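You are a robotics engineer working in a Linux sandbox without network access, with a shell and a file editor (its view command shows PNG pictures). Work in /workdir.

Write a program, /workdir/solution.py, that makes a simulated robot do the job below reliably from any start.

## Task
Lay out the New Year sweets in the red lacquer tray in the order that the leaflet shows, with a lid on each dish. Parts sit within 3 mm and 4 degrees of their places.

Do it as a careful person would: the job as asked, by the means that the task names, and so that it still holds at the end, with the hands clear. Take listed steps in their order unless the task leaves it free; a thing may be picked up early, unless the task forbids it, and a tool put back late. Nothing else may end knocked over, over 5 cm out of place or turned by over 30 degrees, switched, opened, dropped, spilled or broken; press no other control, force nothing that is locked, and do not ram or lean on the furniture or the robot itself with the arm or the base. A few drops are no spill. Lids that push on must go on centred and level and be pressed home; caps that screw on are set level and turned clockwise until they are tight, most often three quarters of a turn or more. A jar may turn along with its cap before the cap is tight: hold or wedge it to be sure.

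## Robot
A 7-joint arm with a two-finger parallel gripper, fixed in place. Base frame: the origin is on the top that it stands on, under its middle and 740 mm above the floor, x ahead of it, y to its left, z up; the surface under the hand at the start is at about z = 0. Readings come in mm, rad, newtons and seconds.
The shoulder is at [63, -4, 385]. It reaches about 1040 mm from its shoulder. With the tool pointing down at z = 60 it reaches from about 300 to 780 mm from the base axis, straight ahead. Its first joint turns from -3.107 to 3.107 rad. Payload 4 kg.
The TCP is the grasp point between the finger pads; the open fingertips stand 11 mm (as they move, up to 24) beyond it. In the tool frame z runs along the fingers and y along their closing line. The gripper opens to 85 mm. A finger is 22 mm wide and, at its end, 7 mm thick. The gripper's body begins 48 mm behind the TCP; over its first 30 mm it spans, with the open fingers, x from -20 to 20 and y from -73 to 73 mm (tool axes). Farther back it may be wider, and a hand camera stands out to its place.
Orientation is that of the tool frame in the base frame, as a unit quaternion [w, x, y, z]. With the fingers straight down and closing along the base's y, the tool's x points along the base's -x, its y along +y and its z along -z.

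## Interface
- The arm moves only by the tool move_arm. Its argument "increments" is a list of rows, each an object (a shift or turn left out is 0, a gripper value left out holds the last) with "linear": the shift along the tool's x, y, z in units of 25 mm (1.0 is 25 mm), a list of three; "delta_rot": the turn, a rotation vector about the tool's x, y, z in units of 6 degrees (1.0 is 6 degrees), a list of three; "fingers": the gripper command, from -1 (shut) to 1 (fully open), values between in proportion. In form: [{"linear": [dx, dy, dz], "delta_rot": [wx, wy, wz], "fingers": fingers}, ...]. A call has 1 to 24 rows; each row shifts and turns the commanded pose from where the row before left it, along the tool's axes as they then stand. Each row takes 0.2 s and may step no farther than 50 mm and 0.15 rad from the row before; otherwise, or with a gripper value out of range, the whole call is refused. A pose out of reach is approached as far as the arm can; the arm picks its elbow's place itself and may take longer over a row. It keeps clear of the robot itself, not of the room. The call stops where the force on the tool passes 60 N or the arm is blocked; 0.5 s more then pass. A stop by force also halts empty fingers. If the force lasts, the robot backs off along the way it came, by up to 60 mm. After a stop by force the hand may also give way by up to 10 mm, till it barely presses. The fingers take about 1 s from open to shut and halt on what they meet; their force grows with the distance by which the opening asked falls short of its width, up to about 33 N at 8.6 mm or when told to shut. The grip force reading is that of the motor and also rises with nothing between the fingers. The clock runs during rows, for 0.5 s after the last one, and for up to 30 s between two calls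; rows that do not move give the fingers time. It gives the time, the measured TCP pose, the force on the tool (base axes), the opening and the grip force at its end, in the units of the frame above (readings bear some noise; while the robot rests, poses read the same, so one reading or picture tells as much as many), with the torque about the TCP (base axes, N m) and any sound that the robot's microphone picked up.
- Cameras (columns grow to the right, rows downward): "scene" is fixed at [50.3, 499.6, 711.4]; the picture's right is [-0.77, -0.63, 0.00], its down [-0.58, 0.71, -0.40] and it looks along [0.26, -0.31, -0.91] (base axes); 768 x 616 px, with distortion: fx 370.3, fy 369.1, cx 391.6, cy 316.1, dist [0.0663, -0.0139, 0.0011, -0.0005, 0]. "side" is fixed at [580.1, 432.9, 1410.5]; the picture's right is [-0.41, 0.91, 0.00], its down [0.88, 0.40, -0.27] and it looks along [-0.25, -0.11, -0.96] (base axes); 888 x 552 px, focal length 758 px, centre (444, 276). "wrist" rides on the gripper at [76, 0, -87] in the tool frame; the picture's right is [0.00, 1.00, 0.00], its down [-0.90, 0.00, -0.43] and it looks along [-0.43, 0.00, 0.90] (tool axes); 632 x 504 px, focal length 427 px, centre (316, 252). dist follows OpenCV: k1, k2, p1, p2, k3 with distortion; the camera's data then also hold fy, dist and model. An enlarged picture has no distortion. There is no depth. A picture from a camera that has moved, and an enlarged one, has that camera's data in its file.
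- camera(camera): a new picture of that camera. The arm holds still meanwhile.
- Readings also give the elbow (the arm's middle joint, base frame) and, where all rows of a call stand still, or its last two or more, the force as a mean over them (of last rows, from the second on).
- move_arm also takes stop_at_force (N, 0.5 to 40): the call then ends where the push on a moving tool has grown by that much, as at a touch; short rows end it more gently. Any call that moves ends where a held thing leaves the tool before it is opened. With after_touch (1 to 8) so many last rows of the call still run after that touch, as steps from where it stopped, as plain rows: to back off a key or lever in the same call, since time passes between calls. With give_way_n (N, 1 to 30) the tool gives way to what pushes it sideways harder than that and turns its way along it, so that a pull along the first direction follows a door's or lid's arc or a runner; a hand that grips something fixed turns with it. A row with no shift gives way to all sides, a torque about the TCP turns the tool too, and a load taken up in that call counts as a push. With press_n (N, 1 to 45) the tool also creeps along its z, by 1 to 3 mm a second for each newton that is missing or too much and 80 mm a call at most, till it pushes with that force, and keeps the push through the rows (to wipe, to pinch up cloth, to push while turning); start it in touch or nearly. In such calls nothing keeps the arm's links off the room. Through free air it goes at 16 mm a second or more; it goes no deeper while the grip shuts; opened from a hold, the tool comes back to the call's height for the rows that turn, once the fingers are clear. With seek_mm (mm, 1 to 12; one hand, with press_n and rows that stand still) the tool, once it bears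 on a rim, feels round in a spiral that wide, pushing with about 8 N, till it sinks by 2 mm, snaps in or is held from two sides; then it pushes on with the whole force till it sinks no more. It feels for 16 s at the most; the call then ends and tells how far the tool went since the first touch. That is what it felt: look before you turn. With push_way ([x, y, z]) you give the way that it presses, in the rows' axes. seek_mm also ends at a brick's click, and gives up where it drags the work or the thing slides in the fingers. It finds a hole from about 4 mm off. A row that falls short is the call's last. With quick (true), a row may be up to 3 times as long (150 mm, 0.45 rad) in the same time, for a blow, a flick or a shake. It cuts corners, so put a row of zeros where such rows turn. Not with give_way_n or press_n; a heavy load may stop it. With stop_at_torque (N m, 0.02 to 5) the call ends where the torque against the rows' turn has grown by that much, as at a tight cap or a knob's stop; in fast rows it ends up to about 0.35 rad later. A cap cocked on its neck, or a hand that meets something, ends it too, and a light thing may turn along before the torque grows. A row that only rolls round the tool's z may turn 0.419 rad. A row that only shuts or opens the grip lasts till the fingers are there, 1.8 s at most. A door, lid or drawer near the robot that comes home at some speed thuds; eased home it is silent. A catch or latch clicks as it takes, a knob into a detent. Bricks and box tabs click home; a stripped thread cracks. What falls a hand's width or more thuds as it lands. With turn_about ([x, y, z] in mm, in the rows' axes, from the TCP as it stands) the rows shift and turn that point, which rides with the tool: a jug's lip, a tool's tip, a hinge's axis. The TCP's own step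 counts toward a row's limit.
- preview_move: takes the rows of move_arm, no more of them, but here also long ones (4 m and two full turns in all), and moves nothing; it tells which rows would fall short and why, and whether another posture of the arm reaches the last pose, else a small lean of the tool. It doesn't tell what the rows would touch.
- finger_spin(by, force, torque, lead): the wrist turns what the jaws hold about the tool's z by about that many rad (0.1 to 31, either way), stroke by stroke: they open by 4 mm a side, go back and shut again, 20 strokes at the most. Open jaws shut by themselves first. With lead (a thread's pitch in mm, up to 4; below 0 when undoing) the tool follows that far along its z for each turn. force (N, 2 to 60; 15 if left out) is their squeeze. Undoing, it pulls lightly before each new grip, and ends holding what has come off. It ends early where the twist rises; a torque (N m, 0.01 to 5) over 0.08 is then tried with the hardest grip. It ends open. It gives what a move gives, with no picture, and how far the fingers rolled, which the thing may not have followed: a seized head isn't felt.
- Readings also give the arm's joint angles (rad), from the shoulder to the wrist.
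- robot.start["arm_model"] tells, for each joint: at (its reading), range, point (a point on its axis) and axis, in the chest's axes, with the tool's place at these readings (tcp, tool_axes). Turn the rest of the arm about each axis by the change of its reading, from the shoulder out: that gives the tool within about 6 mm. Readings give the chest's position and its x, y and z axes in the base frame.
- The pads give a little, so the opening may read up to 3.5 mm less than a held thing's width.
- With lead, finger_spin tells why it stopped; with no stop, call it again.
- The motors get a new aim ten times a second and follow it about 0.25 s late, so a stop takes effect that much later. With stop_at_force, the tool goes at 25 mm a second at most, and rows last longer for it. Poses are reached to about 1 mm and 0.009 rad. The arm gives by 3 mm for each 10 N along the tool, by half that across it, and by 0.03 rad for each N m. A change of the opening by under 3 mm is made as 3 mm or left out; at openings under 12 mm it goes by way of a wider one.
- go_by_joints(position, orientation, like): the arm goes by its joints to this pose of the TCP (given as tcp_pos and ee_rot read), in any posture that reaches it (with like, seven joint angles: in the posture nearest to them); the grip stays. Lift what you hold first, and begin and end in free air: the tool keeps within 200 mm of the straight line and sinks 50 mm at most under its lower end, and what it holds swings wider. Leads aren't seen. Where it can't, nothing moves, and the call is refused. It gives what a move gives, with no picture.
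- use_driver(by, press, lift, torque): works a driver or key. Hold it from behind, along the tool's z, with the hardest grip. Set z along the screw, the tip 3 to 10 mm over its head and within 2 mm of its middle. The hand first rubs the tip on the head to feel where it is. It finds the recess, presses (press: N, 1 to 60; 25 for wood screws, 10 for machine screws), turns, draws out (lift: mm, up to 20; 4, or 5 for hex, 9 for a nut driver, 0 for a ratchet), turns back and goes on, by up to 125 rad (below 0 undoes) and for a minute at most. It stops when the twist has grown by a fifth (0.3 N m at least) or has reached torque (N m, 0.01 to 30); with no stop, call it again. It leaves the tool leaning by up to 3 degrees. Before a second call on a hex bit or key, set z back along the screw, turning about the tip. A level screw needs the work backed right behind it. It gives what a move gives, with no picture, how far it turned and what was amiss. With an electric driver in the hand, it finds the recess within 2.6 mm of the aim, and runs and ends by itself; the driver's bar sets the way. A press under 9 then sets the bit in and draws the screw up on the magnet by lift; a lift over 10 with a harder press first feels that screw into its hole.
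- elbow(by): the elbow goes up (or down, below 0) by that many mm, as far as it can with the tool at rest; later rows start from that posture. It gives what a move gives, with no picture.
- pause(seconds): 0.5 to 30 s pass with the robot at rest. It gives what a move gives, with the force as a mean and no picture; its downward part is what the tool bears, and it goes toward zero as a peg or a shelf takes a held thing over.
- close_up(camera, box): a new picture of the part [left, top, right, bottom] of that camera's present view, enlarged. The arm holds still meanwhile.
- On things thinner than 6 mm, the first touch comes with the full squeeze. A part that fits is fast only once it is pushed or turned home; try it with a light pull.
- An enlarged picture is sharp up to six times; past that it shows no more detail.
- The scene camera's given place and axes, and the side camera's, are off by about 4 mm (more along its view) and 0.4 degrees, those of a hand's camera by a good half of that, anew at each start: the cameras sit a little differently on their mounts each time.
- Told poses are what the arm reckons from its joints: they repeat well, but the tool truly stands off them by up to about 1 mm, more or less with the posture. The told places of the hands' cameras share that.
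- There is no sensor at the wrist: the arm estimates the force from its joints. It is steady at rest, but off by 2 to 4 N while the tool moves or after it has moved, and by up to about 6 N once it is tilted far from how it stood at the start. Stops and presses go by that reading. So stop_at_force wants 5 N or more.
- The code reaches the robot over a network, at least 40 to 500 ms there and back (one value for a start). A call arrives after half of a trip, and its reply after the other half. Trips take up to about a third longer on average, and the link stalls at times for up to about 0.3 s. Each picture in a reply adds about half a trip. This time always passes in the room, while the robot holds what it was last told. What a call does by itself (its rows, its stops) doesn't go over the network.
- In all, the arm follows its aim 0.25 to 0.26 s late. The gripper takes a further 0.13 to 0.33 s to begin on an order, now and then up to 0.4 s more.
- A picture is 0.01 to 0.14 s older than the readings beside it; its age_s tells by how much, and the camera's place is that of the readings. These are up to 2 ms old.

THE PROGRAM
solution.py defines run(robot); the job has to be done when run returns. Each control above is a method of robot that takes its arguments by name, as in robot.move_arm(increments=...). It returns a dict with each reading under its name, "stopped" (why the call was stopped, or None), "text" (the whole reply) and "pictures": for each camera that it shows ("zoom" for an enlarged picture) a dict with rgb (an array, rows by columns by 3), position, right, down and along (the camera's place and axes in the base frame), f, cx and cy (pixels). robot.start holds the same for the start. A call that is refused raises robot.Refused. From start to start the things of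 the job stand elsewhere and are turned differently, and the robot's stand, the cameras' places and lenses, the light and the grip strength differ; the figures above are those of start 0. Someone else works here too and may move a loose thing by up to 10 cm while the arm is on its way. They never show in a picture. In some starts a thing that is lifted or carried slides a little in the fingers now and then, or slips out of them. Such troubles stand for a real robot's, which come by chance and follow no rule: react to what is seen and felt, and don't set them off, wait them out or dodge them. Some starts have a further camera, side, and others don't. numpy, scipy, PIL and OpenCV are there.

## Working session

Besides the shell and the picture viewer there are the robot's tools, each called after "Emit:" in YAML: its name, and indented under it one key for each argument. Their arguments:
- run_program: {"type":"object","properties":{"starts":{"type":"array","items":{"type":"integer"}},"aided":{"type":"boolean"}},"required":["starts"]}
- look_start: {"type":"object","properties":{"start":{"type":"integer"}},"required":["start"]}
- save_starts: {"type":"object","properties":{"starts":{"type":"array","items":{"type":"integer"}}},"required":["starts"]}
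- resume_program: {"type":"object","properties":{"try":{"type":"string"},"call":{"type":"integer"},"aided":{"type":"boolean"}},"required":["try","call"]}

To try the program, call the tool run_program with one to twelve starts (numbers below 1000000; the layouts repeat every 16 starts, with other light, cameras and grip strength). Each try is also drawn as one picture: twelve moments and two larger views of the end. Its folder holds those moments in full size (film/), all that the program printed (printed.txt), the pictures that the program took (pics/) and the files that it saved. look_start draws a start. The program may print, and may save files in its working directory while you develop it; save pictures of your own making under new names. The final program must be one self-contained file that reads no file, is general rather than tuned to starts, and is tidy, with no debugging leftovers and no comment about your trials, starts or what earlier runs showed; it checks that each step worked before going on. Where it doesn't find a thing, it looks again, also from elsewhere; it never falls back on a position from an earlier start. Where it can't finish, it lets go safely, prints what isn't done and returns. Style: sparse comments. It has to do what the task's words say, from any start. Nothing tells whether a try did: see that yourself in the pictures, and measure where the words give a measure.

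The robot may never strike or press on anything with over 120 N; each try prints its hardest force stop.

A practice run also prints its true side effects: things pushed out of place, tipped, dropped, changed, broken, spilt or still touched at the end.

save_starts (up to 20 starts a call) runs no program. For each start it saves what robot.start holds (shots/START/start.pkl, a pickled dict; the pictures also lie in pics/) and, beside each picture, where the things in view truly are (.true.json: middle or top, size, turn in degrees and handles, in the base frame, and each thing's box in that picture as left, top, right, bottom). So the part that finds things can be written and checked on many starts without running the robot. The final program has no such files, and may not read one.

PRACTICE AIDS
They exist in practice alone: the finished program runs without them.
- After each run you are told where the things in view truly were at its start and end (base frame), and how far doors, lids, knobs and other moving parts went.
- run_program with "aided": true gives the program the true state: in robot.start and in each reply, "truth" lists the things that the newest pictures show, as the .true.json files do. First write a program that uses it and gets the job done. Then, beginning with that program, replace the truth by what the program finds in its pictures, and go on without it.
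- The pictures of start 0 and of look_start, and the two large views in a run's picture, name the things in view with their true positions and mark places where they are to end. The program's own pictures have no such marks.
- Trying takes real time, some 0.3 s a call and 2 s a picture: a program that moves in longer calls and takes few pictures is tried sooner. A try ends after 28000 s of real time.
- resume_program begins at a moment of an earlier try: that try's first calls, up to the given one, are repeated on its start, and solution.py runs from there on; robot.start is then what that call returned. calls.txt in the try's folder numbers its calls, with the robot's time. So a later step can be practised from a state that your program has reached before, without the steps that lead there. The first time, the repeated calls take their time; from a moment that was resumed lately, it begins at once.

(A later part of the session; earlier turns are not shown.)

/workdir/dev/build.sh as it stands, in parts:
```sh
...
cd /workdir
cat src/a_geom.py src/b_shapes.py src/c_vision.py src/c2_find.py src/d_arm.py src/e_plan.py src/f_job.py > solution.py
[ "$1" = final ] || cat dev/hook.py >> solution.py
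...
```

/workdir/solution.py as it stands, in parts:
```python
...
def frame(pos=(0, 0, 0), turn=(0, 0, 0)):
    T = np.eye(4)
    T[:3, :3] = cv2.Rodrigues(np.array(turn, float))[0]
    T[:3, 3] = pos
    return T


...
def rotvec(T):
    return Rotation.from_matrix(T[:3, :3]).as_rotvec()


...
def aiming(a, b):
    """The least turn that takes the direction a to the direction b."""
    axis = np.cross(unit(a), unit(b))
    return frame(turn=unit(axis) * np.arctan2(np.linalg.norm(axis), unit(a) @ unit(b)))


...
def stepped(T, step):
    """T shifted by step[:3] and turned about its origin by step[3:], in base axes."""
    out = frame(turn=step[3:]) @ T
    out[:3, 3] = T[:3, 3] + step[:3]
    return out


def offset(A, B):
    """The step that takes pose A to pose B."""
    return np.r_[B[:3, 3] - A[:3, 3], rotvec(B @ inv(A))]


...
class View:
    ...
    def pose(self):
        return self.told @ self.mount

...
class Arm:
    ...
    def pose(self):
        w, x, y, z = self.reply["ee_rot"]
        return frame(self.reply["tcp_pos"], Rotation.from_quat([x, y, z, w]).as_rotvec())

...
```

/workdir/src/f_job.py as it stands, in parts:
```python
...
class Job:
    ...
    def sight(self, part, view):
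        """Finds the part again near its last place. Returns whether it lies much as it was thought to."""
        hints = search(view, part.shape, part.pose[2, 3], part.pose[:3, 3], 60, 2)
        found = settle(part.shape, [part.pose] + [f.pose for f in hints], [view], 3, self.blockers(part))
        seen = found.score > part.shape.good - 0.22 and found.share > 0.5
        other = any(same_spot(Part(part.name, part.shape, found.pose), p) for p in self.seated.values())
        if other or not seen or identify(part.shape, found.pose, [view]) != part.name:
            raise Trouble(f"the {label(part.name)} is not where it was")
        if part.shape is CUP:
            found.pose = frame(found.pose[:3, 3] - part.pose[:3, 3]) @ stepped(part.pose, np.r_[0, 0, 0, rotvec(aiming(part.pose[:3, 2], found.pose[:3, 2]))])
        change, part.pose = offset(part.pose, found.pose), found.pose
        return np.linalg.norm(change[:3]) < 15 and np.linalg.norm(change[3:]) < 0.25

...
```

```bash
cd /workdir && cat src/c_vision.py src/c2_find.py
```

```text
# ---------------------------------------------------------------- seeing

CAMERA = np.array([[0, -0.9023, -0.4311, 75.8], [1, 0, 0, 0], [0, -0.4311, 0.9023, -86.9], [0, 0, 0, 1]])
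# How far a fit may stray in x, y, z and about them.
FREE, LOOSE, LEVEL = (30, 30, 30, 0.5, 0.5, 0.5), (30, 30, 8, 0.2, 0.2, 0.5), (30, 30, 8, 1e-4, 1e-4, 0.5)


def fingertip(width):
    """How far the fingertips stand beyond the TCP at this opening."""
    return np.sqrt(57 ** 2 - ((width - 12.6) / 2) ** 2) - 32.7


def finger_blocks(width):
    """Corners of convex blocks that cover the fingers, in the tool frame."""
    w, tip = width / 2, fingertip(width)
    pad = list(product((-11, 11), (w, w + 7.5), (tip - 38, tip)))
    back = list(product((-8, 8), (w + 7, w + 14), (tip - 38, tip - 6)))
    links = list(product((-15, 15), (w + 1, w + 19), (tip - 37,))) + list(product((-20, 20), (0.5 * w, w + 45), (tip - 66,)))
    knuckle = list(product((-14, 14), (w + 14, w + 42), (tip - 66, tip - 41)))
    return [np.array(block) * (1, side, 1) for block in (pad, back, links, knuckle) for side in (-1, 1)]


def lookup(image, uv):
    uv = uv.astype(np.float32)
    return cv2.remap(image, uv[..., 0], uv[..., 1], cv2.INTER_LINEAR)


def yellowness(rgb):
    return (rgb[..., 1] - rgb[..., 2]) / (rgb[..., 1] + rgb[..., 2] + 30)


@dataclass
class Match:
    """Edge points of a part against a picture: the misses in mm and how they change with the poses."""
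    miss: np.ndarray
    weight: np.ndarray
    by_part: np.ndarray
    by_camera: np.ndarray
    hit: np.ndarray
    share: float


class View:
    """A picture of the hand's camera; mount is that camera's deviation from its told place."""

    def __init__(self, picture, width, mount):
        self.rgb = picture["rgb"]
        self.image = cv2.GaussianBlur(self.rgb.astype(np.float32), (0, 0), 0.6)
        self.f, self.centre = picture["f"], np.array([picture["cx"], picture["cy"]]) - 0.5
        axes = Rotation.from_matrix(np.c_[picture["right"], picture["down"], picture["along"]])
        self.told = frame(picture["position"], axes.as_rotvec())
        self.tool = self.told @ inv(CAMERA)
        self.width = width
        self.calibrate(mount)

    def calibrate(self, mount):
        self.mount = mount
        self.free = np.zeros(self.rgb.shape[:2], np.uint8)
        self.free[3:-3, 3:-3] = 1
        for block in finger_blocks(self.width):
            hull = cv2.convexHull(self.project(apply(self.tool, block)).round().astype(np.int32))
            cv2.fillConvexPoly(self.free, hull, 0)
        self.free = cv2.erode(self.free, np.ones((7, 7), np.uint8))

    @property
    def pose(self):
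        return self.told @ self.mount

    @property
    def eye(self):
        return self.pose[:3, 3]

    @property
    def focus(self):
        """Where the middle of the picture lies on the table."""
        return self.eye - self.pose[:3, 2] * self.eye[2] / self.pose[2, 2]

    def project(self, points):
        c = apply(inv(self.pose), points)
        return self.f * c[..., :2] / np.maximum(c[..., 2:], 5) + self.centre

    def rays(self, uv):
        return unit(np.c_[(uv - self.centre) / self.f, np.ones(len(uv))]) @ self.pose[:3, :3].T

    def shows(self, points):
        return lookup(self.free, self.project(points)[None])[0] > 0

    def colours(self, points):
        return lookup(self.image, self.project(points)[None])[0][self.shows(points)]

    def match(self, shape, pose, spread, others=()):
        """Looks across each edge of the part for the likeliest picture edge within a few times spread."""
        rows = shape.edges(apply(inv(pose), self.eye))
        points = apply(pose, rows[:, :3])
        seen = self.shows(points)
        for body, at in others:
            seen &= ~body.hides(apply(inv(at), points), apply(inv(at), self.eye))
        if seen.sum() < 12:
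            return None
        rows, points = rows[seen], points[seen]
        way, kind = rows[:, 3:6] @ pose[:3, :3].T, rows[:, 6]
        local = apply(inv(self.pose), points)
        scale = self.f / local[:, 2]
        uv = self.project(points)
        along = unit(self.project(points + way) - uv)
        across = along[:, ::-1] * (-1, 1)
        outward = ((self.project(points + np.cross(way, pose[:3, 2])) - uv) * across).sum(1)
        half = np.hypot(rows[:, 7] * np.where((kind == RIM) | (kind == PALE), outward, scale), 0.6) * (kind != CREASE)

        reach = int(max(2.5 * spread, 3.0) * scale.mean()) + 2
        steps = np.arange(-reach, reach + 1.0)

        def profile(shift):
            at = uv[:, None] + across[:, None] * (steps + np.reshape(shift, (-1, 1)))[..., None]
            return sum(lookup(self.image, at + k * along[:, None]) for k in (-1.5, 0, 1.5)) / 3

        left, right = (np.linalg.norm(profile(s * half + 0.8) - profile(s * half - 0.8), axis=2) for s in (-1, 1))
        slope = np.sqrt((left + 4) * (right + 4)) - 4
        if (kind == PALE).any():
            ridge = 2 * profile(0)[..., 2] - profile(half + 1.2)[..., 2] - profile(-half - 1.2)[..., 2]
            slope = np.where(kind[:, None] == PALE, np.maximum(ridge, 0), slope)
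        strength = slope / (slope + 20)
        if (kind == GOLD).any():
            beside = np.maximum(yellowness(profile(half + 1.5)), yellowness(profile(-half - 1.5)))
            gilt = np.clip(0.6 + 5 * (yellowness(profile(0)) - beside), 0.3, 1.2)
            strength *= np.where(kind[:, None] == GOLD, gilt, 1)
        if (kind == RIM).any():
            top, inside = profile(0).max(2), profile(-np.sign(outward) * (half + 1.5)).max(2)
            strength *= np.where(kind[:, None] == RIM, np.clip(0.8 + 3 * (top - inside) / (top + inside + 30), 0.35, 1.1), 1)
        peak = np.zeros(slope.shape, bool)
        peak[:, 1:-1] = (slope[:, 1:-1] > slope[:, :-2]) & (slope[:, 1:-1] >= slope[:, 2:])
        mm = steps / scale[:, None]
        window = np.exp(-0.5 * (mm / max(spread, 0.8 / scale.mean())) ** 2)
        k, i = np.clip((strength * peak * window).argmax(1), 1, len(steps) - 2), np.arange(len(uv))
        a, b, c = (np.log(slope[i, k + d] + 4) for d in (-1, 0, 1))
        miss = (steps[k] + np.clip(0.5 * (a - c) / np.minimum(a - 2 * b + c, -1e-6), -0.5, 0.5)) / scale
        weight = strength[i, k] * peak[i, k]
        rival = (strength * (np.abs(mm) < 3)).max(1)
        hit = np.clip(weight / np.maximum(rival, 0.3), 0, 1) * (np.abs(miss) < 0.35 + 0.5 / scale)

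        pull = np.c_[across, -(across * local[:, :2]).sum(1) / local[:, 2]]
        world = pull @ self.pose[:3, :3].T
        return Match(miss, weight / (1.1 + 2.2 / scale) ** 2, np.c_[world, np.cross(points - pose[:3, 3], world)],
                     -np.c_[pull, np.cross(local, pull)], hit, seen.mean())


def robust_step(jacobian, miss, weight, spread, drift, sigmas):
    """Least squares step with outliers damped, held to a prior that lies drift away."""
    step = np.zeros(jacobian.shape[1])
    stiff = 1 / np.asarray(sigmas, float) ** 2
    for width in (2.0, 1.0, 0.7):
        w = weight / (1 + ((miss - jacobian @ step) / (width * spread)) ** 2) ** 2
        step = np.linalg.solve(jacobian.T @ (jacobian * w[:, None]) + np.diag(stiff), jacobian.T @ (w * miss) + stiff * drift)
    return step


@dataclass
class Fit:
    pose: np.ndarray
    score: float = 0.0
    share: float = 0.0


def fit(shape, start, views, spread, sigmas, prior=None, others=()):
    """Draws a part's edges onto those in the views. sigmas tell how far it may stray from prior."""
    pose, prior = start, start if prior is None else prior
    spreads = [spread]
    while spreads[-1] > 0.5:
        spreads.append(max(0.5, spreads[-1] * 0.7))
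    for s in [spread] + spreads + [0.5, None]:
        found = [m for m in (v.match(shape, pose, s or 0.5, others) for v in views) if m]
        if not found:
            return Fit(pose)
        if s:
            stacked = (np.concatenate([getattr(m, key) for m in found]) for key in ("by_part", "miss", "weight"))
            pose = stepped(pose, robust_step(*stacked, s, offset(pose, prior), sigmas))
    return Fit(pose, np.concatenate([m.hit for m in found]).mean(), max(m.share for m in found))


def best_of(fits):
    return max(fits, key=lambda f: f.score)


def levelled(T):
    return frame(T[:3, 3]) @ spin(yaw(T))


def refine(shape, guesses, views, spread, sigmas, prior=None, others=(), tries=12):
    """The best fit from the guesses and from scattered starts, as false edges lie close to the true ones."""
    best = best_of(fit(shape, g, views, spread, sigmas, prior, others) for g in guesses)
    prior = best.pose if prior is None else prior
    chance = np.random.default_rng(0)
    for k in range(8 * tries):
        if k >= tries and best.score > shape.good:
            break
        size = spread * (0.3, 0.6, 1.0)[k % 3]
        shift = chance.normal(0, 1.3, 3) + chance.normal(0, 2) * unit(best.pose[:3, 3] - views[0].eye)
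        nudge = np.clip(size * np.r_[shift, chance.normal(0, (0.045, 0.045, 0.015))], np.multiply(sigmas, -2), np.multiply(sigmas, 2))
        start = stepped(best.pose @ shape.rim, nudge) @ inv(shape.rim)
        best = best_of([best, fit(shape, start, views, max(size, 1.0), sigmas, prior, others)])
    return best


def settle(shape, guesses, views, spread, others=()):
    """Fits a part that rests on something; it counts as level unless a tilt fits clearly better."""
    free = refine(shape, guesses, views, spread, LOOSE, None, others)
    level = levelled(free.pose @ shape.rim) @ inv(shape.rim)
    level = refine(shape, [level], views, 1.5, LEVEL, None, others, 2)
    return level if level.score > free.score - 0.04 else free


def track(shape, guess, view, sigmas, others=(), loose=LOOSE):
    """Fits a part close to the guess, unless it fits clearly better elsewhere."""
    near = best_of(fit(shape, guess, [view], spread, sigmas, guess, others) for spread in (0.7, 1.2, 2.0))
    if near.score > shape.good:
        return near
    far = refine(shape, [guess], [view], 3, loose, guess, others, 6)
    return far if far.score > near.score + 0.12 else near


def calibrate(pose, views, mount):
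    """Finds the camera's true mount (changed in place) and the tray's pose from views all round the tray."""
    sigmas = np.r_[[3.0] * 3, [0.005] * 3, 50, 50, 0.3, 0.001, 0.001, 1]
    level = frame(pose[:3, 3] * (1, 1, 0)) @ spin(yaw(pose))
    for s in (4, 3, 2, 2, 1.4, 1, 0.7, 0.5, 0.5):
        found = [m for m in (v.match(TRAY, pose, s) for v in views) if m]
        jacobian = np.concatenate([np.c_[m.by_camera, m.by_part] for m in found])
        miss, weight = (np.concatenate([getattr(m, key) for m in found]) for key in ("miss", "weight"))
        step = robust_step(jacobian, miss, weight / 2.6, s, np.r_[-offset(np.eye(4), mount), offset(pose, level)], sigmas)
        mount[:] = mount @ frame(step[:3], step[3:6])
        pose = stepped(pose, step[6:])
    return Fit(pose, np.concatenate([m.hit for m in found]).mean(), 1.0)


class EdgeMap:
    """The picture's edges as they would lie on the x-y plane of a frame, made ready for laying stencils on them."""

    def __init__(self, view, plane, half, size, pitch, known=()):
        self.pitch, self.border = pitch, int(size / pitch) + 2
        axis = np.arange(-half - self.border * pitch, half + (self.border + 0.5) * pitch, pitch)
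        self.grid = apply(plane, np.dstack(np.meshgrid(axis, axis, [0.0], indexing="ij")))
        uv, free = view.project(self.grid), view.free.copy()
        scale = view.f / np.linalg.norm(view.eye - plane[:3, 3])
        for shape, pose in known:
            for point in view.project(apply(pose, shape.edges(apply(inv(pose), view.eye))[:, :3])):
                cv2.circle(free, point.round().astype(int), round(2 * scale), 0, -1)
        image = lookup(cv2.GaussianBlur(view.image, (0, 0), max(0.4 * pitch * scale, 0.3)), uv)
        slope = cv2.Sobel(image, cv2.CV_32F, 0, 1) + 1j * cv2.Sobel(image, cv2.CV_32F, 1, 0)
        tensor = (slope ** 2).sum(2) / 64
        power = np.sqrt(np.abs(tensor))
        tensor = ndimage.gaussian_filter((lookup(free, uv) > 0) * tensor / (power * (power + 8) + 1e-6), 0.8)
        self.spectrum = fft.fft2(tensor.astype(np.complex64), [fft.next_fast_len(len(image))] * 2)

    def scan(self, points, ways, angles, count):
        """The best places for these edge points, each with its score and the best of the angles to turn them by."""
        turned = (points[:, 0] + 1j * points[:, 1]) * np.exp(1j * angles[:, None]) / self.pitch
        stencils = np.zeros((len(angles), *self.spectrum.shape), np.complex64)
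        where = np.arange(len(angles))[:, None], turned.real.round().astype(int), turned.imag.round().astype(int)
        length = np.hypot(*ways.T[:2])
        np.add.at(stencils, where, -np.exp(2j * (bearing(ways.T) + angles[:, None])) * length / length.sum())
        inner = slice(self.border, len(self.grid) - self.border)
        scores = fft.ifft2(self.spectrum * fft.fft2(stencils).conj()).real[:, inner, inner]
        best = scores.max(0)
        peaks = np.argwhere(best == ndimage.maximum_filter(best, int(14 / self.pitch)))
        peaks = sorted(map(tuple, peaks), key=lambda p: -best[p])[:count]
        return [(self.grid[inner, inner][p], angles[scores[:, p[0], p[1]].argmax()], best[p]) for p in peaks]


def search(view, shape, foot, centre, half, count, pitch=1.5):
    """Level poses near centre, with the underside at foot, at which the part's outline fits the picture best."""
    size = 1.1 * np.abs(shape.outline[0][:, :2]).max()
    edges = EdgeMap(view, frame((*centre[:2], foot)) @ shape.rim, half, size, pitch)
    found = edges.scan(*shape.outline, np.arange(0, shape.period + 1e-3, 2.1 * pitch / size), count)
    return [Fit(frame((*at[:2], foot)) @ spin(angle), score) for at, angle, score in found]


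def search_tipped(view, shape, centre, half, known, pitch=1.8):
    """Poses of any tilt, with the part's middle about as far away as centre, at which its edges fit the picture."""
    sight = view.eye - centre
    plane = frame(centre) @ aiming(UP, sight)
    edges, found = EdgeMap(view, plane, half, 58, pitch, known), []
    for slant in np.linspace(0, np.pi, 11):
        if shape is LID and abs(np.cos(slant)) < 0.4:
            continue
        for side in np.linspace(0, shape.period, 1 + int(3 * shape.period * np.sin(slant)), endpoint=False):
            posed = frame(turn=(0, slant, 0)) @ spin(side) @ inv(shape.middle)
            rows = shape.edges(apply(inv(posed), np.linalg.norm(sight) * UP))
            points = apply(posed, rows[:, :3])
            points /= 1 - points[:, 2:] / np.linalg.norm(sight)
            for at, angle, score in edges.scan(points, rows[:, 3:6] @ posed[:3, :3].T, np.arange(0, 2 * np.pi, 0.13), 2):
                found.append(Fit(frame(at) @ aiming(sight, view.eye - at) @ aiming(UP, sight) @ spin(angle) @ posed, score))
    return found


# ---------------------------------------------------------------- finding things

# Log red/green and log green/blue of what is in a part, then of its rim.
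TINTS = {"white": (0.17, -0.02, 0.03, 0.04), "orange": (0.5, 0.9, 0.48, 0.5), "green": (-0.13, 0.33, -0.27, 0.28),
         "yellow": (0.13, 0.43, 0.1, 0.6), "blue": (0.72, 0.0, -0.17, -0.27), "cup": (0.09, 0.22, 0.22, 0.85)}
GRAINY = 0.1
TRUG_HEIGHT, LEAFLET_HEIGHT = 90.0, 270.0


@dataclass(eq=False)
class Part:
    name: str
    shape: Shape
    pose: np.ndarray


def tint(rgb):
    return -np.diff(np.log(rgb + 8), axis=-1)


def traits(shape, pose, views):
    """How grainy the part's top looks, how much its middle stands out, and its tints. Or None if no view shows it."""
    rim = shape.outline[0]
    floor = apply(pose, np.concatenate([rim * (s, s, 1) - (0, 0, 0 if shape is LID else 4) for s in (0.45, 0.55, 0.65)]))
    knob = apply(pose, np.concatenate([circle(r, LID_HEIGHT - 4, 1.5)[0] for r in (3, 5.5)]))
    rows = []
    for view in views:
        seen = view.shows(floor)
        if seen.mean() > 0.5 and view.shows(apply(pose, rim)).mean() > 0.3:
            here, *beside = (lookup(view.image, view.project(floor[seen] + d)[None])[0] for d in (0, *3 * pose.T[:2, :3]))
            grain = np.median(sum(np.abs(c - here).sum(1) for c in beside) / (here.sum(1) + 30))
            fill = np.median(here, 0)
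            spot = np.abs(lookup(view.image, view.project(knob)[None])[0] - fill).sum(1).mean() / (fill.sum() + 30)
            rows.append([grain, spot, *tint(fill), *tint(np.median(view.colours(apply(pose, rim)), 0))])
    return np.median(rows, 0) if rows else None


def identify(shape, pose, views):
    """The name of the part at this pose, told by its colours and texture, or None if it looks like none."""
    seen = traits(shape, pose, [v for v in views if shape is LID or shape.steepness(apply(inv(pose), v.eye)) > 0.4])
    if seen is None:
        return None
    grain, spot, *tints = seen
    if shape is LID:
        clear = grain < GRAINY and np.abs(tints[:2]).max() < 0.35
        return "lid" if spot > 0.1 and (clear or pose[2, 3] > 14) else None
    misfit = {name: np.linalg.norm(np.subtract(tints, TINTS[name]) * (1, 1, 0.4, 0.4))
              for name in (ORDER if shape is DISH else ["cup"])}
    name = min(misfit, key=misfit.get)
    return name if grain > GRAINY and misfit[name] < (0.45 if shape is DISH else 0.25) else None


def showing(views, shape, pose):
    return [v for v in views if v.shows(apply(pose, shape.outline[0])).mean() > 0.45]


def same_spot(a, b):
    apart = (a.pose @ a.shape.middle - b.pose @ b.shape.middle)[:3, 3] * (1, 1, 2)
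    return a.shape is b.shape and np.linalg.norm(apart) < (14 if a.shape is LID else 28)


def find_parts(views, wanted, known):
    """The best sightings of the wanted names, apart from the known parts."""
    sightings = []
    for shape, least in ((DISH, 0.7), (LID, 0.55), (CUP, 0.5)):
        if not any(SHAPES[name] is shape for name in wanted):
            continue
        hints = [f for v in views for f in search(v, shape, BOARD_TOP, v.focus, 0.82 * v.eye[2], 18, 2.0) if f.score > 0.33]
        tried = []
        for hint in sorted(hints, key=lambda f: -f.score):
            near = showing(views, shape, hint.pose)
            if not near or sum(gap(hint.pose, T) < 25 for T in tried) > 2:
                continue
            if any(score > 0.8 and gap(hint.pose, part.pose) < 35 for score, part in sightings):
                continue
            tried.append(hint.pose)
            rough = fit(shape, hint.pose, near, 4, LOOSE)
            if rough.score > 0.3 and identify(shape, rough.pose, near) in wanted:
                fine = refine(shape, [rough.pose], near, 3, LOOSE, tries=2)
                name = identify(shape, fine.pose, near)
                if fine.score > least and name in wanted:
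                    sightings.append((fine.score + 0.03 * len(near), Part(name, shape, fine.pose)))
    parts = []
    for _, part in sorted(sightings, key=lambda s: -s[0]):
        if sum(p.name == part.name for p in parts) < wanted.count(part.name) and not any(same_spot(part, p) for p in [*parts, *known]):
            parts.append(part)
    return parts


def find_fallen(views, name, spot, guesses, known):
    """The part of this name near the spot, however it lies, apart from the known parts. Or None."""
    shape = SHAPES[name]
    bodies = [(p.shape, p.pose) for p in known]
    hints = [(f, v) for v in views for f in search_tipped(v, shape, spot * (1, 1, 0) + 35 * UP, 120, bodies)]

    def agreement(pose):
        found = [m for m in (v.match(shape, pose, 2.0) for v in views) if m]
        return sum((m.weight * (np.abs(m.miss) < 2.5)).mean() for m in found) / max(len(found), 1)

    tried, starts = [], list(guesses)
    for hint, view in sorted(hints, key=lambda h: -h[0].score):
        if len(tried) < 60 and all(v is not view or np.linalg.norm(offset(hint.pose, T) / (10, 10, 10, 0.4, 0.4, 0.4)) > 1 for T, v in tried):
            tried.append((hint.pose, view))
            pose = fit(shape, hint.pose, [view], 3, FREE).pose
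            ray = unit(pose[:3, 3] - view.eye)
            starts.append(max((frame(depth * ray) @ pose for depth in range(-36, 37, 6)), key=agreement))
    best, least = None, shape.good - 0.25
    for start in starts:
        found = fit(shape, start, views, 3, FREE)
        part, seen_as = Part(name, shape, found.pose), identify(shape, found.pose, views)
        score = found.score + 0.1 * (seen_as == name)
        if score > least and seen_as in (name, None) and len(showing(views, shape, found.pose)) > 1:
            if -8 < apply(found.pose, shape.body)[:, 2].min() < 80 and not any(same_spot(part, p) for p in known):
                best, least = part, score
    return best


def open_end_up(shape, pose, views):
    """The pose of a dish or cup, or its upside-down twin: the one that has the sweets at its top."""
    ends = [(T, v) for T in (pose, pose @ shape.flip) for v in views if traits(shape, T, [v]) is not None]
    pose, view = max(ends, key=lambda end: shape.steepness(apply(inv(end[0]), end[1].eye)), default=(pose, None))
    return pose if view is None or traits(shape, pose, [view])[0] > GRAINY else pose @ shape.flip


def triangulate(views):
    """Points in space of the features that neighbouring views share."""
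    sift, points = cv2.SIFT_create(), [np.zeros((0, 3))]
    features = [sift.detectAndCompute(cv2.cvtColor(v.rgb, cv2.COLOR_RGB2GRAY), v.free) for v in views]
    for a, b, (keys_a, marks_a), (keys_b, marks_b) in zip(views, views[1:], features, features[1:]):
        if min(len(keys_a), len(keys_b)) < 2:
            continue
        pairs = [m for m, n in cv2.BFMatcher().knnMatch(marks_a, marks_b, k=2) if m.distance < 0.85 * n.distance]
        if pairs:
            u = a.rays(np.array([keys_a[m.queryIdx].pt for m in pairs]))
            w = b.rays(np.array([keys_b[m.trainIdx].pt for m in pairs]))
            normal = np.cross(u, w)
            along = (np.cross(b.eye - a.eye, w) * normal).sum(1) / ((normal ** 2).sum(1) + 1e-9)
            points.append((a.eye + u * along[:, None])[np.abs(unit(normal) @ (b.eye - a.eye)) < 2.5])
    return np.concatenate(points)


def find_leaflet(views):
    """The leaning leaflet: a frame on its lower edge with x to the back, its half width and its slope. Or None."""
    points = triangulate(views)
    points = points[(points[:, 2] > 45) & (points[:, 2] < LEAFLET_HEIGHT)]
    if len(points) < 15:
        return None
    chance, best = np.random.default_rng(0), np.zeros(len(points), bool)
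    for a, b, c in points[chance.integers(len(points), size=(2000, 3))]:
        normal = unit(np.cross(b - a, c - a))
        on = np.abs((points - a) @ normal) < 3
        if 0.35 < abs(normal[2]) < 0.8 and on.sum() > best.sum():
            best = on
    if best.sum() < 15:
        return None
    points = points[best]
    middle = points.mean(0)
    normal = np.linalg.svd(points - middle, full_matrices=False)[2][2]
    back = heading(bearing(-normal * np.sign(normal[2])))
    slope = np.hypot(*normal[:2]) / abs(normal[2])
    foot = frame(middle - middle[2] * (UP + back / slope)) @ spin(bearing(back))
    low, high = np.percentile(apply(inv(foot), points)[:, 1], (1, 99))
    return foot @ frame((0, (low + high) / 2, 0)), max(215, (high - low) / 2 + 30), slope


PITCH = 3.0
GRID = np.dstack(np.meshgrid(np.arange(-300, 950, PITCH), np.arange(-900, 950, PITCH), [0.0], indexing="ij"))


def cells(points):
    return np.clip(np.round((points[..., :2] - GRID[0, 0, :2]) / PITCH).astype(np.int32), 0, np.int32(GRID.shape[:2]) - 1)


def find_trug(views):
    """Where on the grid something large and blue stands."""
    blue, other = np.zeros((2, *GRID.shape[:2]), bool)
    for view in views:
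        uv = view.project(GRID + (TRUG_HEIGHT - 4) * UP)
        seen, bluish = lookup(view.free, uv) > 0, tint(lookup(view.image, uv)).sum(2) < -0.25
        blue |= seen & bluish
        other |= seen & ~bluish
    labels, count = ndimage.label(blue & ~other)
    large = np.isin(labels, 1 + np.flatnonzero(np.bincount(labels.ravel(), minlength=count + 1)[1:] * PITCH ** 2 > 4000))
    return cv2.morphologyEx(large.astype(np.uint8), cv2.MORPH_CLOSE, np.ones((41, 41), np.uint8)) > 0


def fixed_heights(leaflet, trug):
    """Heights over the grid of all that is not to be handled, with room round the robot's own stand."""
    x, y = GRID[..., 0], GRID[..., 1]
    heights = np.maximum(TRUG_HEIGHT * trug, 115.0 * ((x < 115) & (x > -115) & (y > -165) & (y < 225)))
    heights[(np.hypot(x - 60, y) < 70) | (np.hypot(x + 57, y - 160) < 60)] = 600
    if leaflet:
        foot, half, slope = leaflet
        back, side, _ = apply(inv(foot), GRID).transpose(2, 0, 1)
        heights = np.maximum(heights, back * slope * (back * slope < LEAFLET_HEIGHT + 10) * (np.abs(side) < half))
    return heights.astype(np.float32)
```

```bash
cd /workdir && cat dev/hook.py dev/chaos.py dev/rl.py
```

```text
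# ==== dev hooks
import pickle, time, traceback
np.set_printoptions(precision=2, suppress=True, linewidth=220)
_log = open('log.txt', 'w'); _pics = []; _truth = {}; _t0 = time.time()
def L(*a): print(*a, file=_log); _log.flush()
def _p(T): return np.r_[T[:3, 3], np.degrees(yaw(T)), np.degrees(tilt(T))]
def _terr(shape, T):
    c = apply(T, UP * shape.height / 2); key = {'tray': 'lacquer', 'dish': 'sweet dish', 'cup': 'cup', 'lid': 'petal lid'}[shape.name]
    X = [x for x in _truth.get('now', []) if key in x['name'] and 'board' not in x['name']]
    if not X: return ''
    x = min(X, key=lambda x: np.linalg.norm(c - x['centre']))
    dy = yaw(T) - np.radians(x['yaw']) - (np.pi / 2 + FIFTH / 2 if shape is TRAY else 0)
    return 'err %s' % np.r_[c - x['centre'], np.degrees(wrap(dy, shape.period)) if shape.period else 0, np.degrees(tilt(T)) - x['tilt']]
def _wrap(owner, name, after, before=None):
    f = owner[name] if isinstance(owner, dict) else getattr(owner, name)
    def g(*a, **k):
        if before: before(*a, **k)
        r = f(*a, **k); after(r, *a, **k); return r
    if isinstance(owner, dict): owner[name] = g
    else: setattr(owner, name, g)
_quiet = [0]
def _follow(r, arm, poses, **o):
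    rp = arm.reply
    extra = [l for l in rp['text'].split('\n') if 'sound' in l or 'click' in l or 'thud' in l]
    if not _quiet[0] or r: L('    mv n%d t%.0f' % (len(poses), rp['t']), np.array(rp['tcp_pos']), 'miss', offset(poses[-1], arm.pose)[:3].round(1), np.degrees(offset(poses[-1], arm.pose)[3:]).round(1), 'F', np.array(rp['contact_force']).round(0), 'w', rp['width'], 'q', np.array(rp['joint angles'])[[2, 4, 6]].round(1), (r or '')[:90], *extra)
_wrap(Arm, 'follow', _follow)
def _look(v, job):
    _pics.append(dict(jpg=cv2.imencode('.png', v.rgb)[1], told=v.told, f=v.f, centre=v.centre, width=v.width, mount=job.mount.copy(), truth=_truth.get('now'), held=job.held and job.held.name, in_hand=job.in_hand, tray=job.tray, seated={k: p.pose for k, p in job.seated.items()}, fits=[]))
    v.index = len(_pics) - 1
_wrap(Job, 'look', _look)
_depth = [0]
def _fitted(r, shape, guesses, views, *a, **k):
    _depth[0] -= 1
    if _depth[0] == 0 and not _quiet[0]:
        L('  fit pic%d' % views[-1].index, shape.name, _p(r.pose), 'score %.2f share %.2f' % (r.score, r.share), 'd', offset(guesses[0], r.pose)[:3].round(1), np.degrees(offset(guesses[0], r.pose)[3:]).round(1), _terr(shape, r.pose))
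        _pics[views[-1].index]['fits'].append((shape.name, r.pose, guesses[0], r.score))
def _in(*a, **k): _depth[0] += 1
for _n in ('refine', 'settle'): _wrap(globals(), _n, _fitted, _in)
_wrap(globals(), 'track', lambda r, sh, g, v, *a, **k: _fitted(r, sh, [g], [v]), _in)
def _surveyed(r, job):
    _quiet[0] = 0
    L('SURVEY tray', _p(job.tray), 'mount', offset(np.eye(4), job.mount) * [1, 1, 1, 57, 57, 57], 'pics', len(_pics), 'cpu', round(time.time() - _t0))
    for p in job.loose: L('   ', p.name, _p(p.pose))
def _q(*a, **k): _quiet[0] = 1
_wrap(Job, 'survey', _surveyed, _q)
def _looked(r, job, name):
    _quiet[0] = 0; last = job.last_seen.get(name, job.tray)
    L('SEEK', name, _p(last), 'gone', dict(job.gone), 'pics', len(_pics), 'cpu', round(time.time() - _t0))
    for p in job.loose:
        if gap(p.pose, last) < 150 or p.name == name: L('   ', p.name, _p(p.pose), _terr(p.shape, p.pose))
    L('    true', [(x['name'].split()[0], x['centre'], x['yaw'], x['tilt']) for x in _truth.get('now', []) if 'yaw' in x and np.hypot(*(x['centre'][:2] - last[:2, 3])) < 120 and 'board' not in x['name']])
    _pics[-1]['round'] = (name, last, [(p.name, p.pose) for p in job.loose])
    for q in _pics[-3:]: q['fits'] += [(p.shape.name, p.pose, p.pose, 0) for p in job.loose if p.name == name]
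_wrap(Job, 'seek', _looked, _q)
_wrap(globals(), 'find_fallen', lambda r, v, name, spot, *a: L('FALLEN', name, spot, r and _p(r.pose), 'pics', len(_pics)))
_wrap(Job, 'bare_spot', lambda r, job: L('SPOT', r))
_wrap(globals(), 'find_leaflet', lambda r, v: L('leaflet', r and (_p(r[0]), r[1], r[2])))
def _planned(r, job, parts, seats):
    part, seat, grasp, hold, detour = r; A = part.pose @ hold; B = job.place_of(seat) @ hold
    L('PLAN', part.name, _p(part.pose), '->', seat, 'grasp', GRASPS[part.shape.name].index(grasp), 'DETOUR' * int(detour), 'lean', round(split(hold)[1][1], 2), 'tilt', round(tilt(A @ DOWN), 2), 'margins', round(reach_margin(A)), round(reach_margin(B)), 'roll', round(roll(A), 1), round(roll(B), 1), 'crowd',
      *[job.relief(part, w).crowding([T], hand_points(grasp.opening)).round(1) for T, w in ((A, part), (B, job.dish_under(seat)))])
_wrap(Job, 'plan', _planned)
def _set(r, job, seat):
    p = job.seated.get(seat)
    if p: L('SET', seat, _p(inv(job.place_of(seat)) @ p.pose), 't', job.arm.reply['t'], 'cpu', round(time.time() - _t0))
_wrap(Job, 'set_down', _set)
_trouble_init = Trouble.__init__
def _ti(self, *a): _quiet[0] = 0; _depth[0] = 0; L('TROUBLE', *a); _trouble_init(self, *a)
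Trouble.__init__ = _ti
_run = run
def run(robot):
    class Spy:
        start, Refused = robot.start, robot.Refused
        def __getattr__(self, n):
            def g(**k):
                r = getattr(robot, n)(**k)
                if n == 'camera' and 'truth' in r: _truth['now'] = r['truth']
                return r
            return g
    try: _run(Spy())
    except Exception: traceback.print_exc(file=_log); print(traceback.format_exc()[-300:])
    pickle.dump(_pics, open('pics.pkl', 'wb')); _log.close()

# ==== dev: drops parts on purpose
import random
_rnd = random.Random(); _job = []; _count = [None]; _drops = [0]
CHAOS = 0.5
_wrap(Job, '__init__', lambda r, job, robot: _job.append(job))
def _arm_count(r, job, *a):
    if r and _rnd.random() < CHAOS and job.failures[job.held.name] < 4 + 5 * (job.held.name == 'lid'): _count[0] = _rnd.randint(2, 30)
    else: _count[0] = None
_wrap(Job, 'take', _arm_count)
_plain = Arm.follow
def _chaotic(arm, poses, **o):
    job = _job[0]
    if not job.held or _count[0] is None: return _plain(arm, poses, **o)
    if _count[0] > len(poses):
        _count[0] -= len(poses); return _plain(arm, poses, **o)
    k, _count[0] = _count[0], None
    k = min(k, 20)
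    keep = arm.opening; rows = []; at = arm.aim
    for i, T in enumerate((poses + [poses[-1]] * 4)[:k + 4]):
        step = inv(at) @ T; at = T
        rows.append({"linear": (step[:3, 3] / 25).tolist(), "delta_rot": (rotvec(step) / np.radians(6)).tolist(), "fingers": (keep if i < k - 1 else min(85, job.grasp.width + 22)) / 42.5 - 1})
    arm.reply = arm.robot.move_arm(increments=rows); arm.aim = arm.pose
    L('DROP', job.held.name, _p(arm.pose @ job.in_hand))
    arm.move(raised(arm.aim, 40), 10) if False else None
    arm.reply = dict(arm.reply, width=0.0); arm.opening = min(85, job.grasp.width + 22)
    job.held.pose, job.held = arm.pose @ job.in_hand, None
    raise Slipped('dropped on purpose')
Arm.follow = _chaotic
from vlib import *
SH={s.name:s for s in (TRAY,DISH,CUP,LID)}
def pics(run):
    run=glob.glob('/workdir/runs/'+run+'*')[0]
    return pickle.load(open(run+'/pics.pkl','rb'))
def view(p):
    T=p['told']
    return View(dict(rgb=cv2.imdecode(p['jpg'],1),f=p['f'],cx=p['centre'][0]+.5,cy=p['centre'][1]+.5,right=T[:3,0],down=T[:3,1],along=T[:3,2],position=T[:3,3]),p['width'],p['mount'])
def show(p,raw=False):
    v=view(p); im=v.rgb[:,:,::-1].copy()
    if not raw:
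        for (n,T,g,s),col in zip(p['fits'],[(255,0,0),(0,0,255),(255,0,255),(255,255,0)]*3): im=draw(v,[(SH[n],T)],im,col)
    return im
if __name__=='__main__':
    P=pics(sys.argv[1]); ids=sys.argv[3:]
    ims=[]
    for i in ids:
        im=show(P[int(i.rstrip('r'))],i.endswith('r')); cv2.putText(im,i,(5,20),0,.7,(0,0,255),2); ims.append(im)
    cols=min(3,len(ids)); mont(ims,'/workdir/dev/v.png',cols,int(sys.argv[2]) or None)
```

```bash
cd /workdir && python - <<'E'
import re
p='src/f_job.py'; s=open(p).read()
old="""            found.pose = frame(found.pose[:3, 3] - part.pose[:3, 3]) @ stepped(part.pose, np.r_[0, 0, 0, rotvec(aiming(part.pose[:3, 2], found.pose[:3, 2]))])
"""
new="""            tipping = rotvec(aiming(part.pose[:3, 2], found.pose[:3, 2]))
            found.pose = stepped(part.pose, np.r_[(found.pose - part.pose)[:3, 3], tipping])
"""
assert old in s; open(p,'w').write(s.replace(old,new))
p='src/c2_find.py'; s=open(p).read()
old="""        if len(tried) < 60 and all(v is not view or np.linalg.norm(offset(hint.pose, T) / (10, 10, 10, 0.4, 0.4, 0.4)) > 1 for T, v in tried):
"""
new="""        unlike = (np.linalg.norm(offset(hint.pose, T) / (10, 10, 10, 0.4, 0.4, 0.4)) > 1 for T, v in tried if v is view)
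        if len(tried) < 60 and all(unlike):
"""
assert old in s; open(p,'w').write(s.replace(old,new))
E
dev/build.sh final; python dev/names.py; awk 'length>125' solution.py | wc -l; dev/build.sh; cp -r src dev/src_v3
```

```text
unused ['_', '__init__', '__post_init__']
undefined []
attrs? []
long [] lines 1534
8
```

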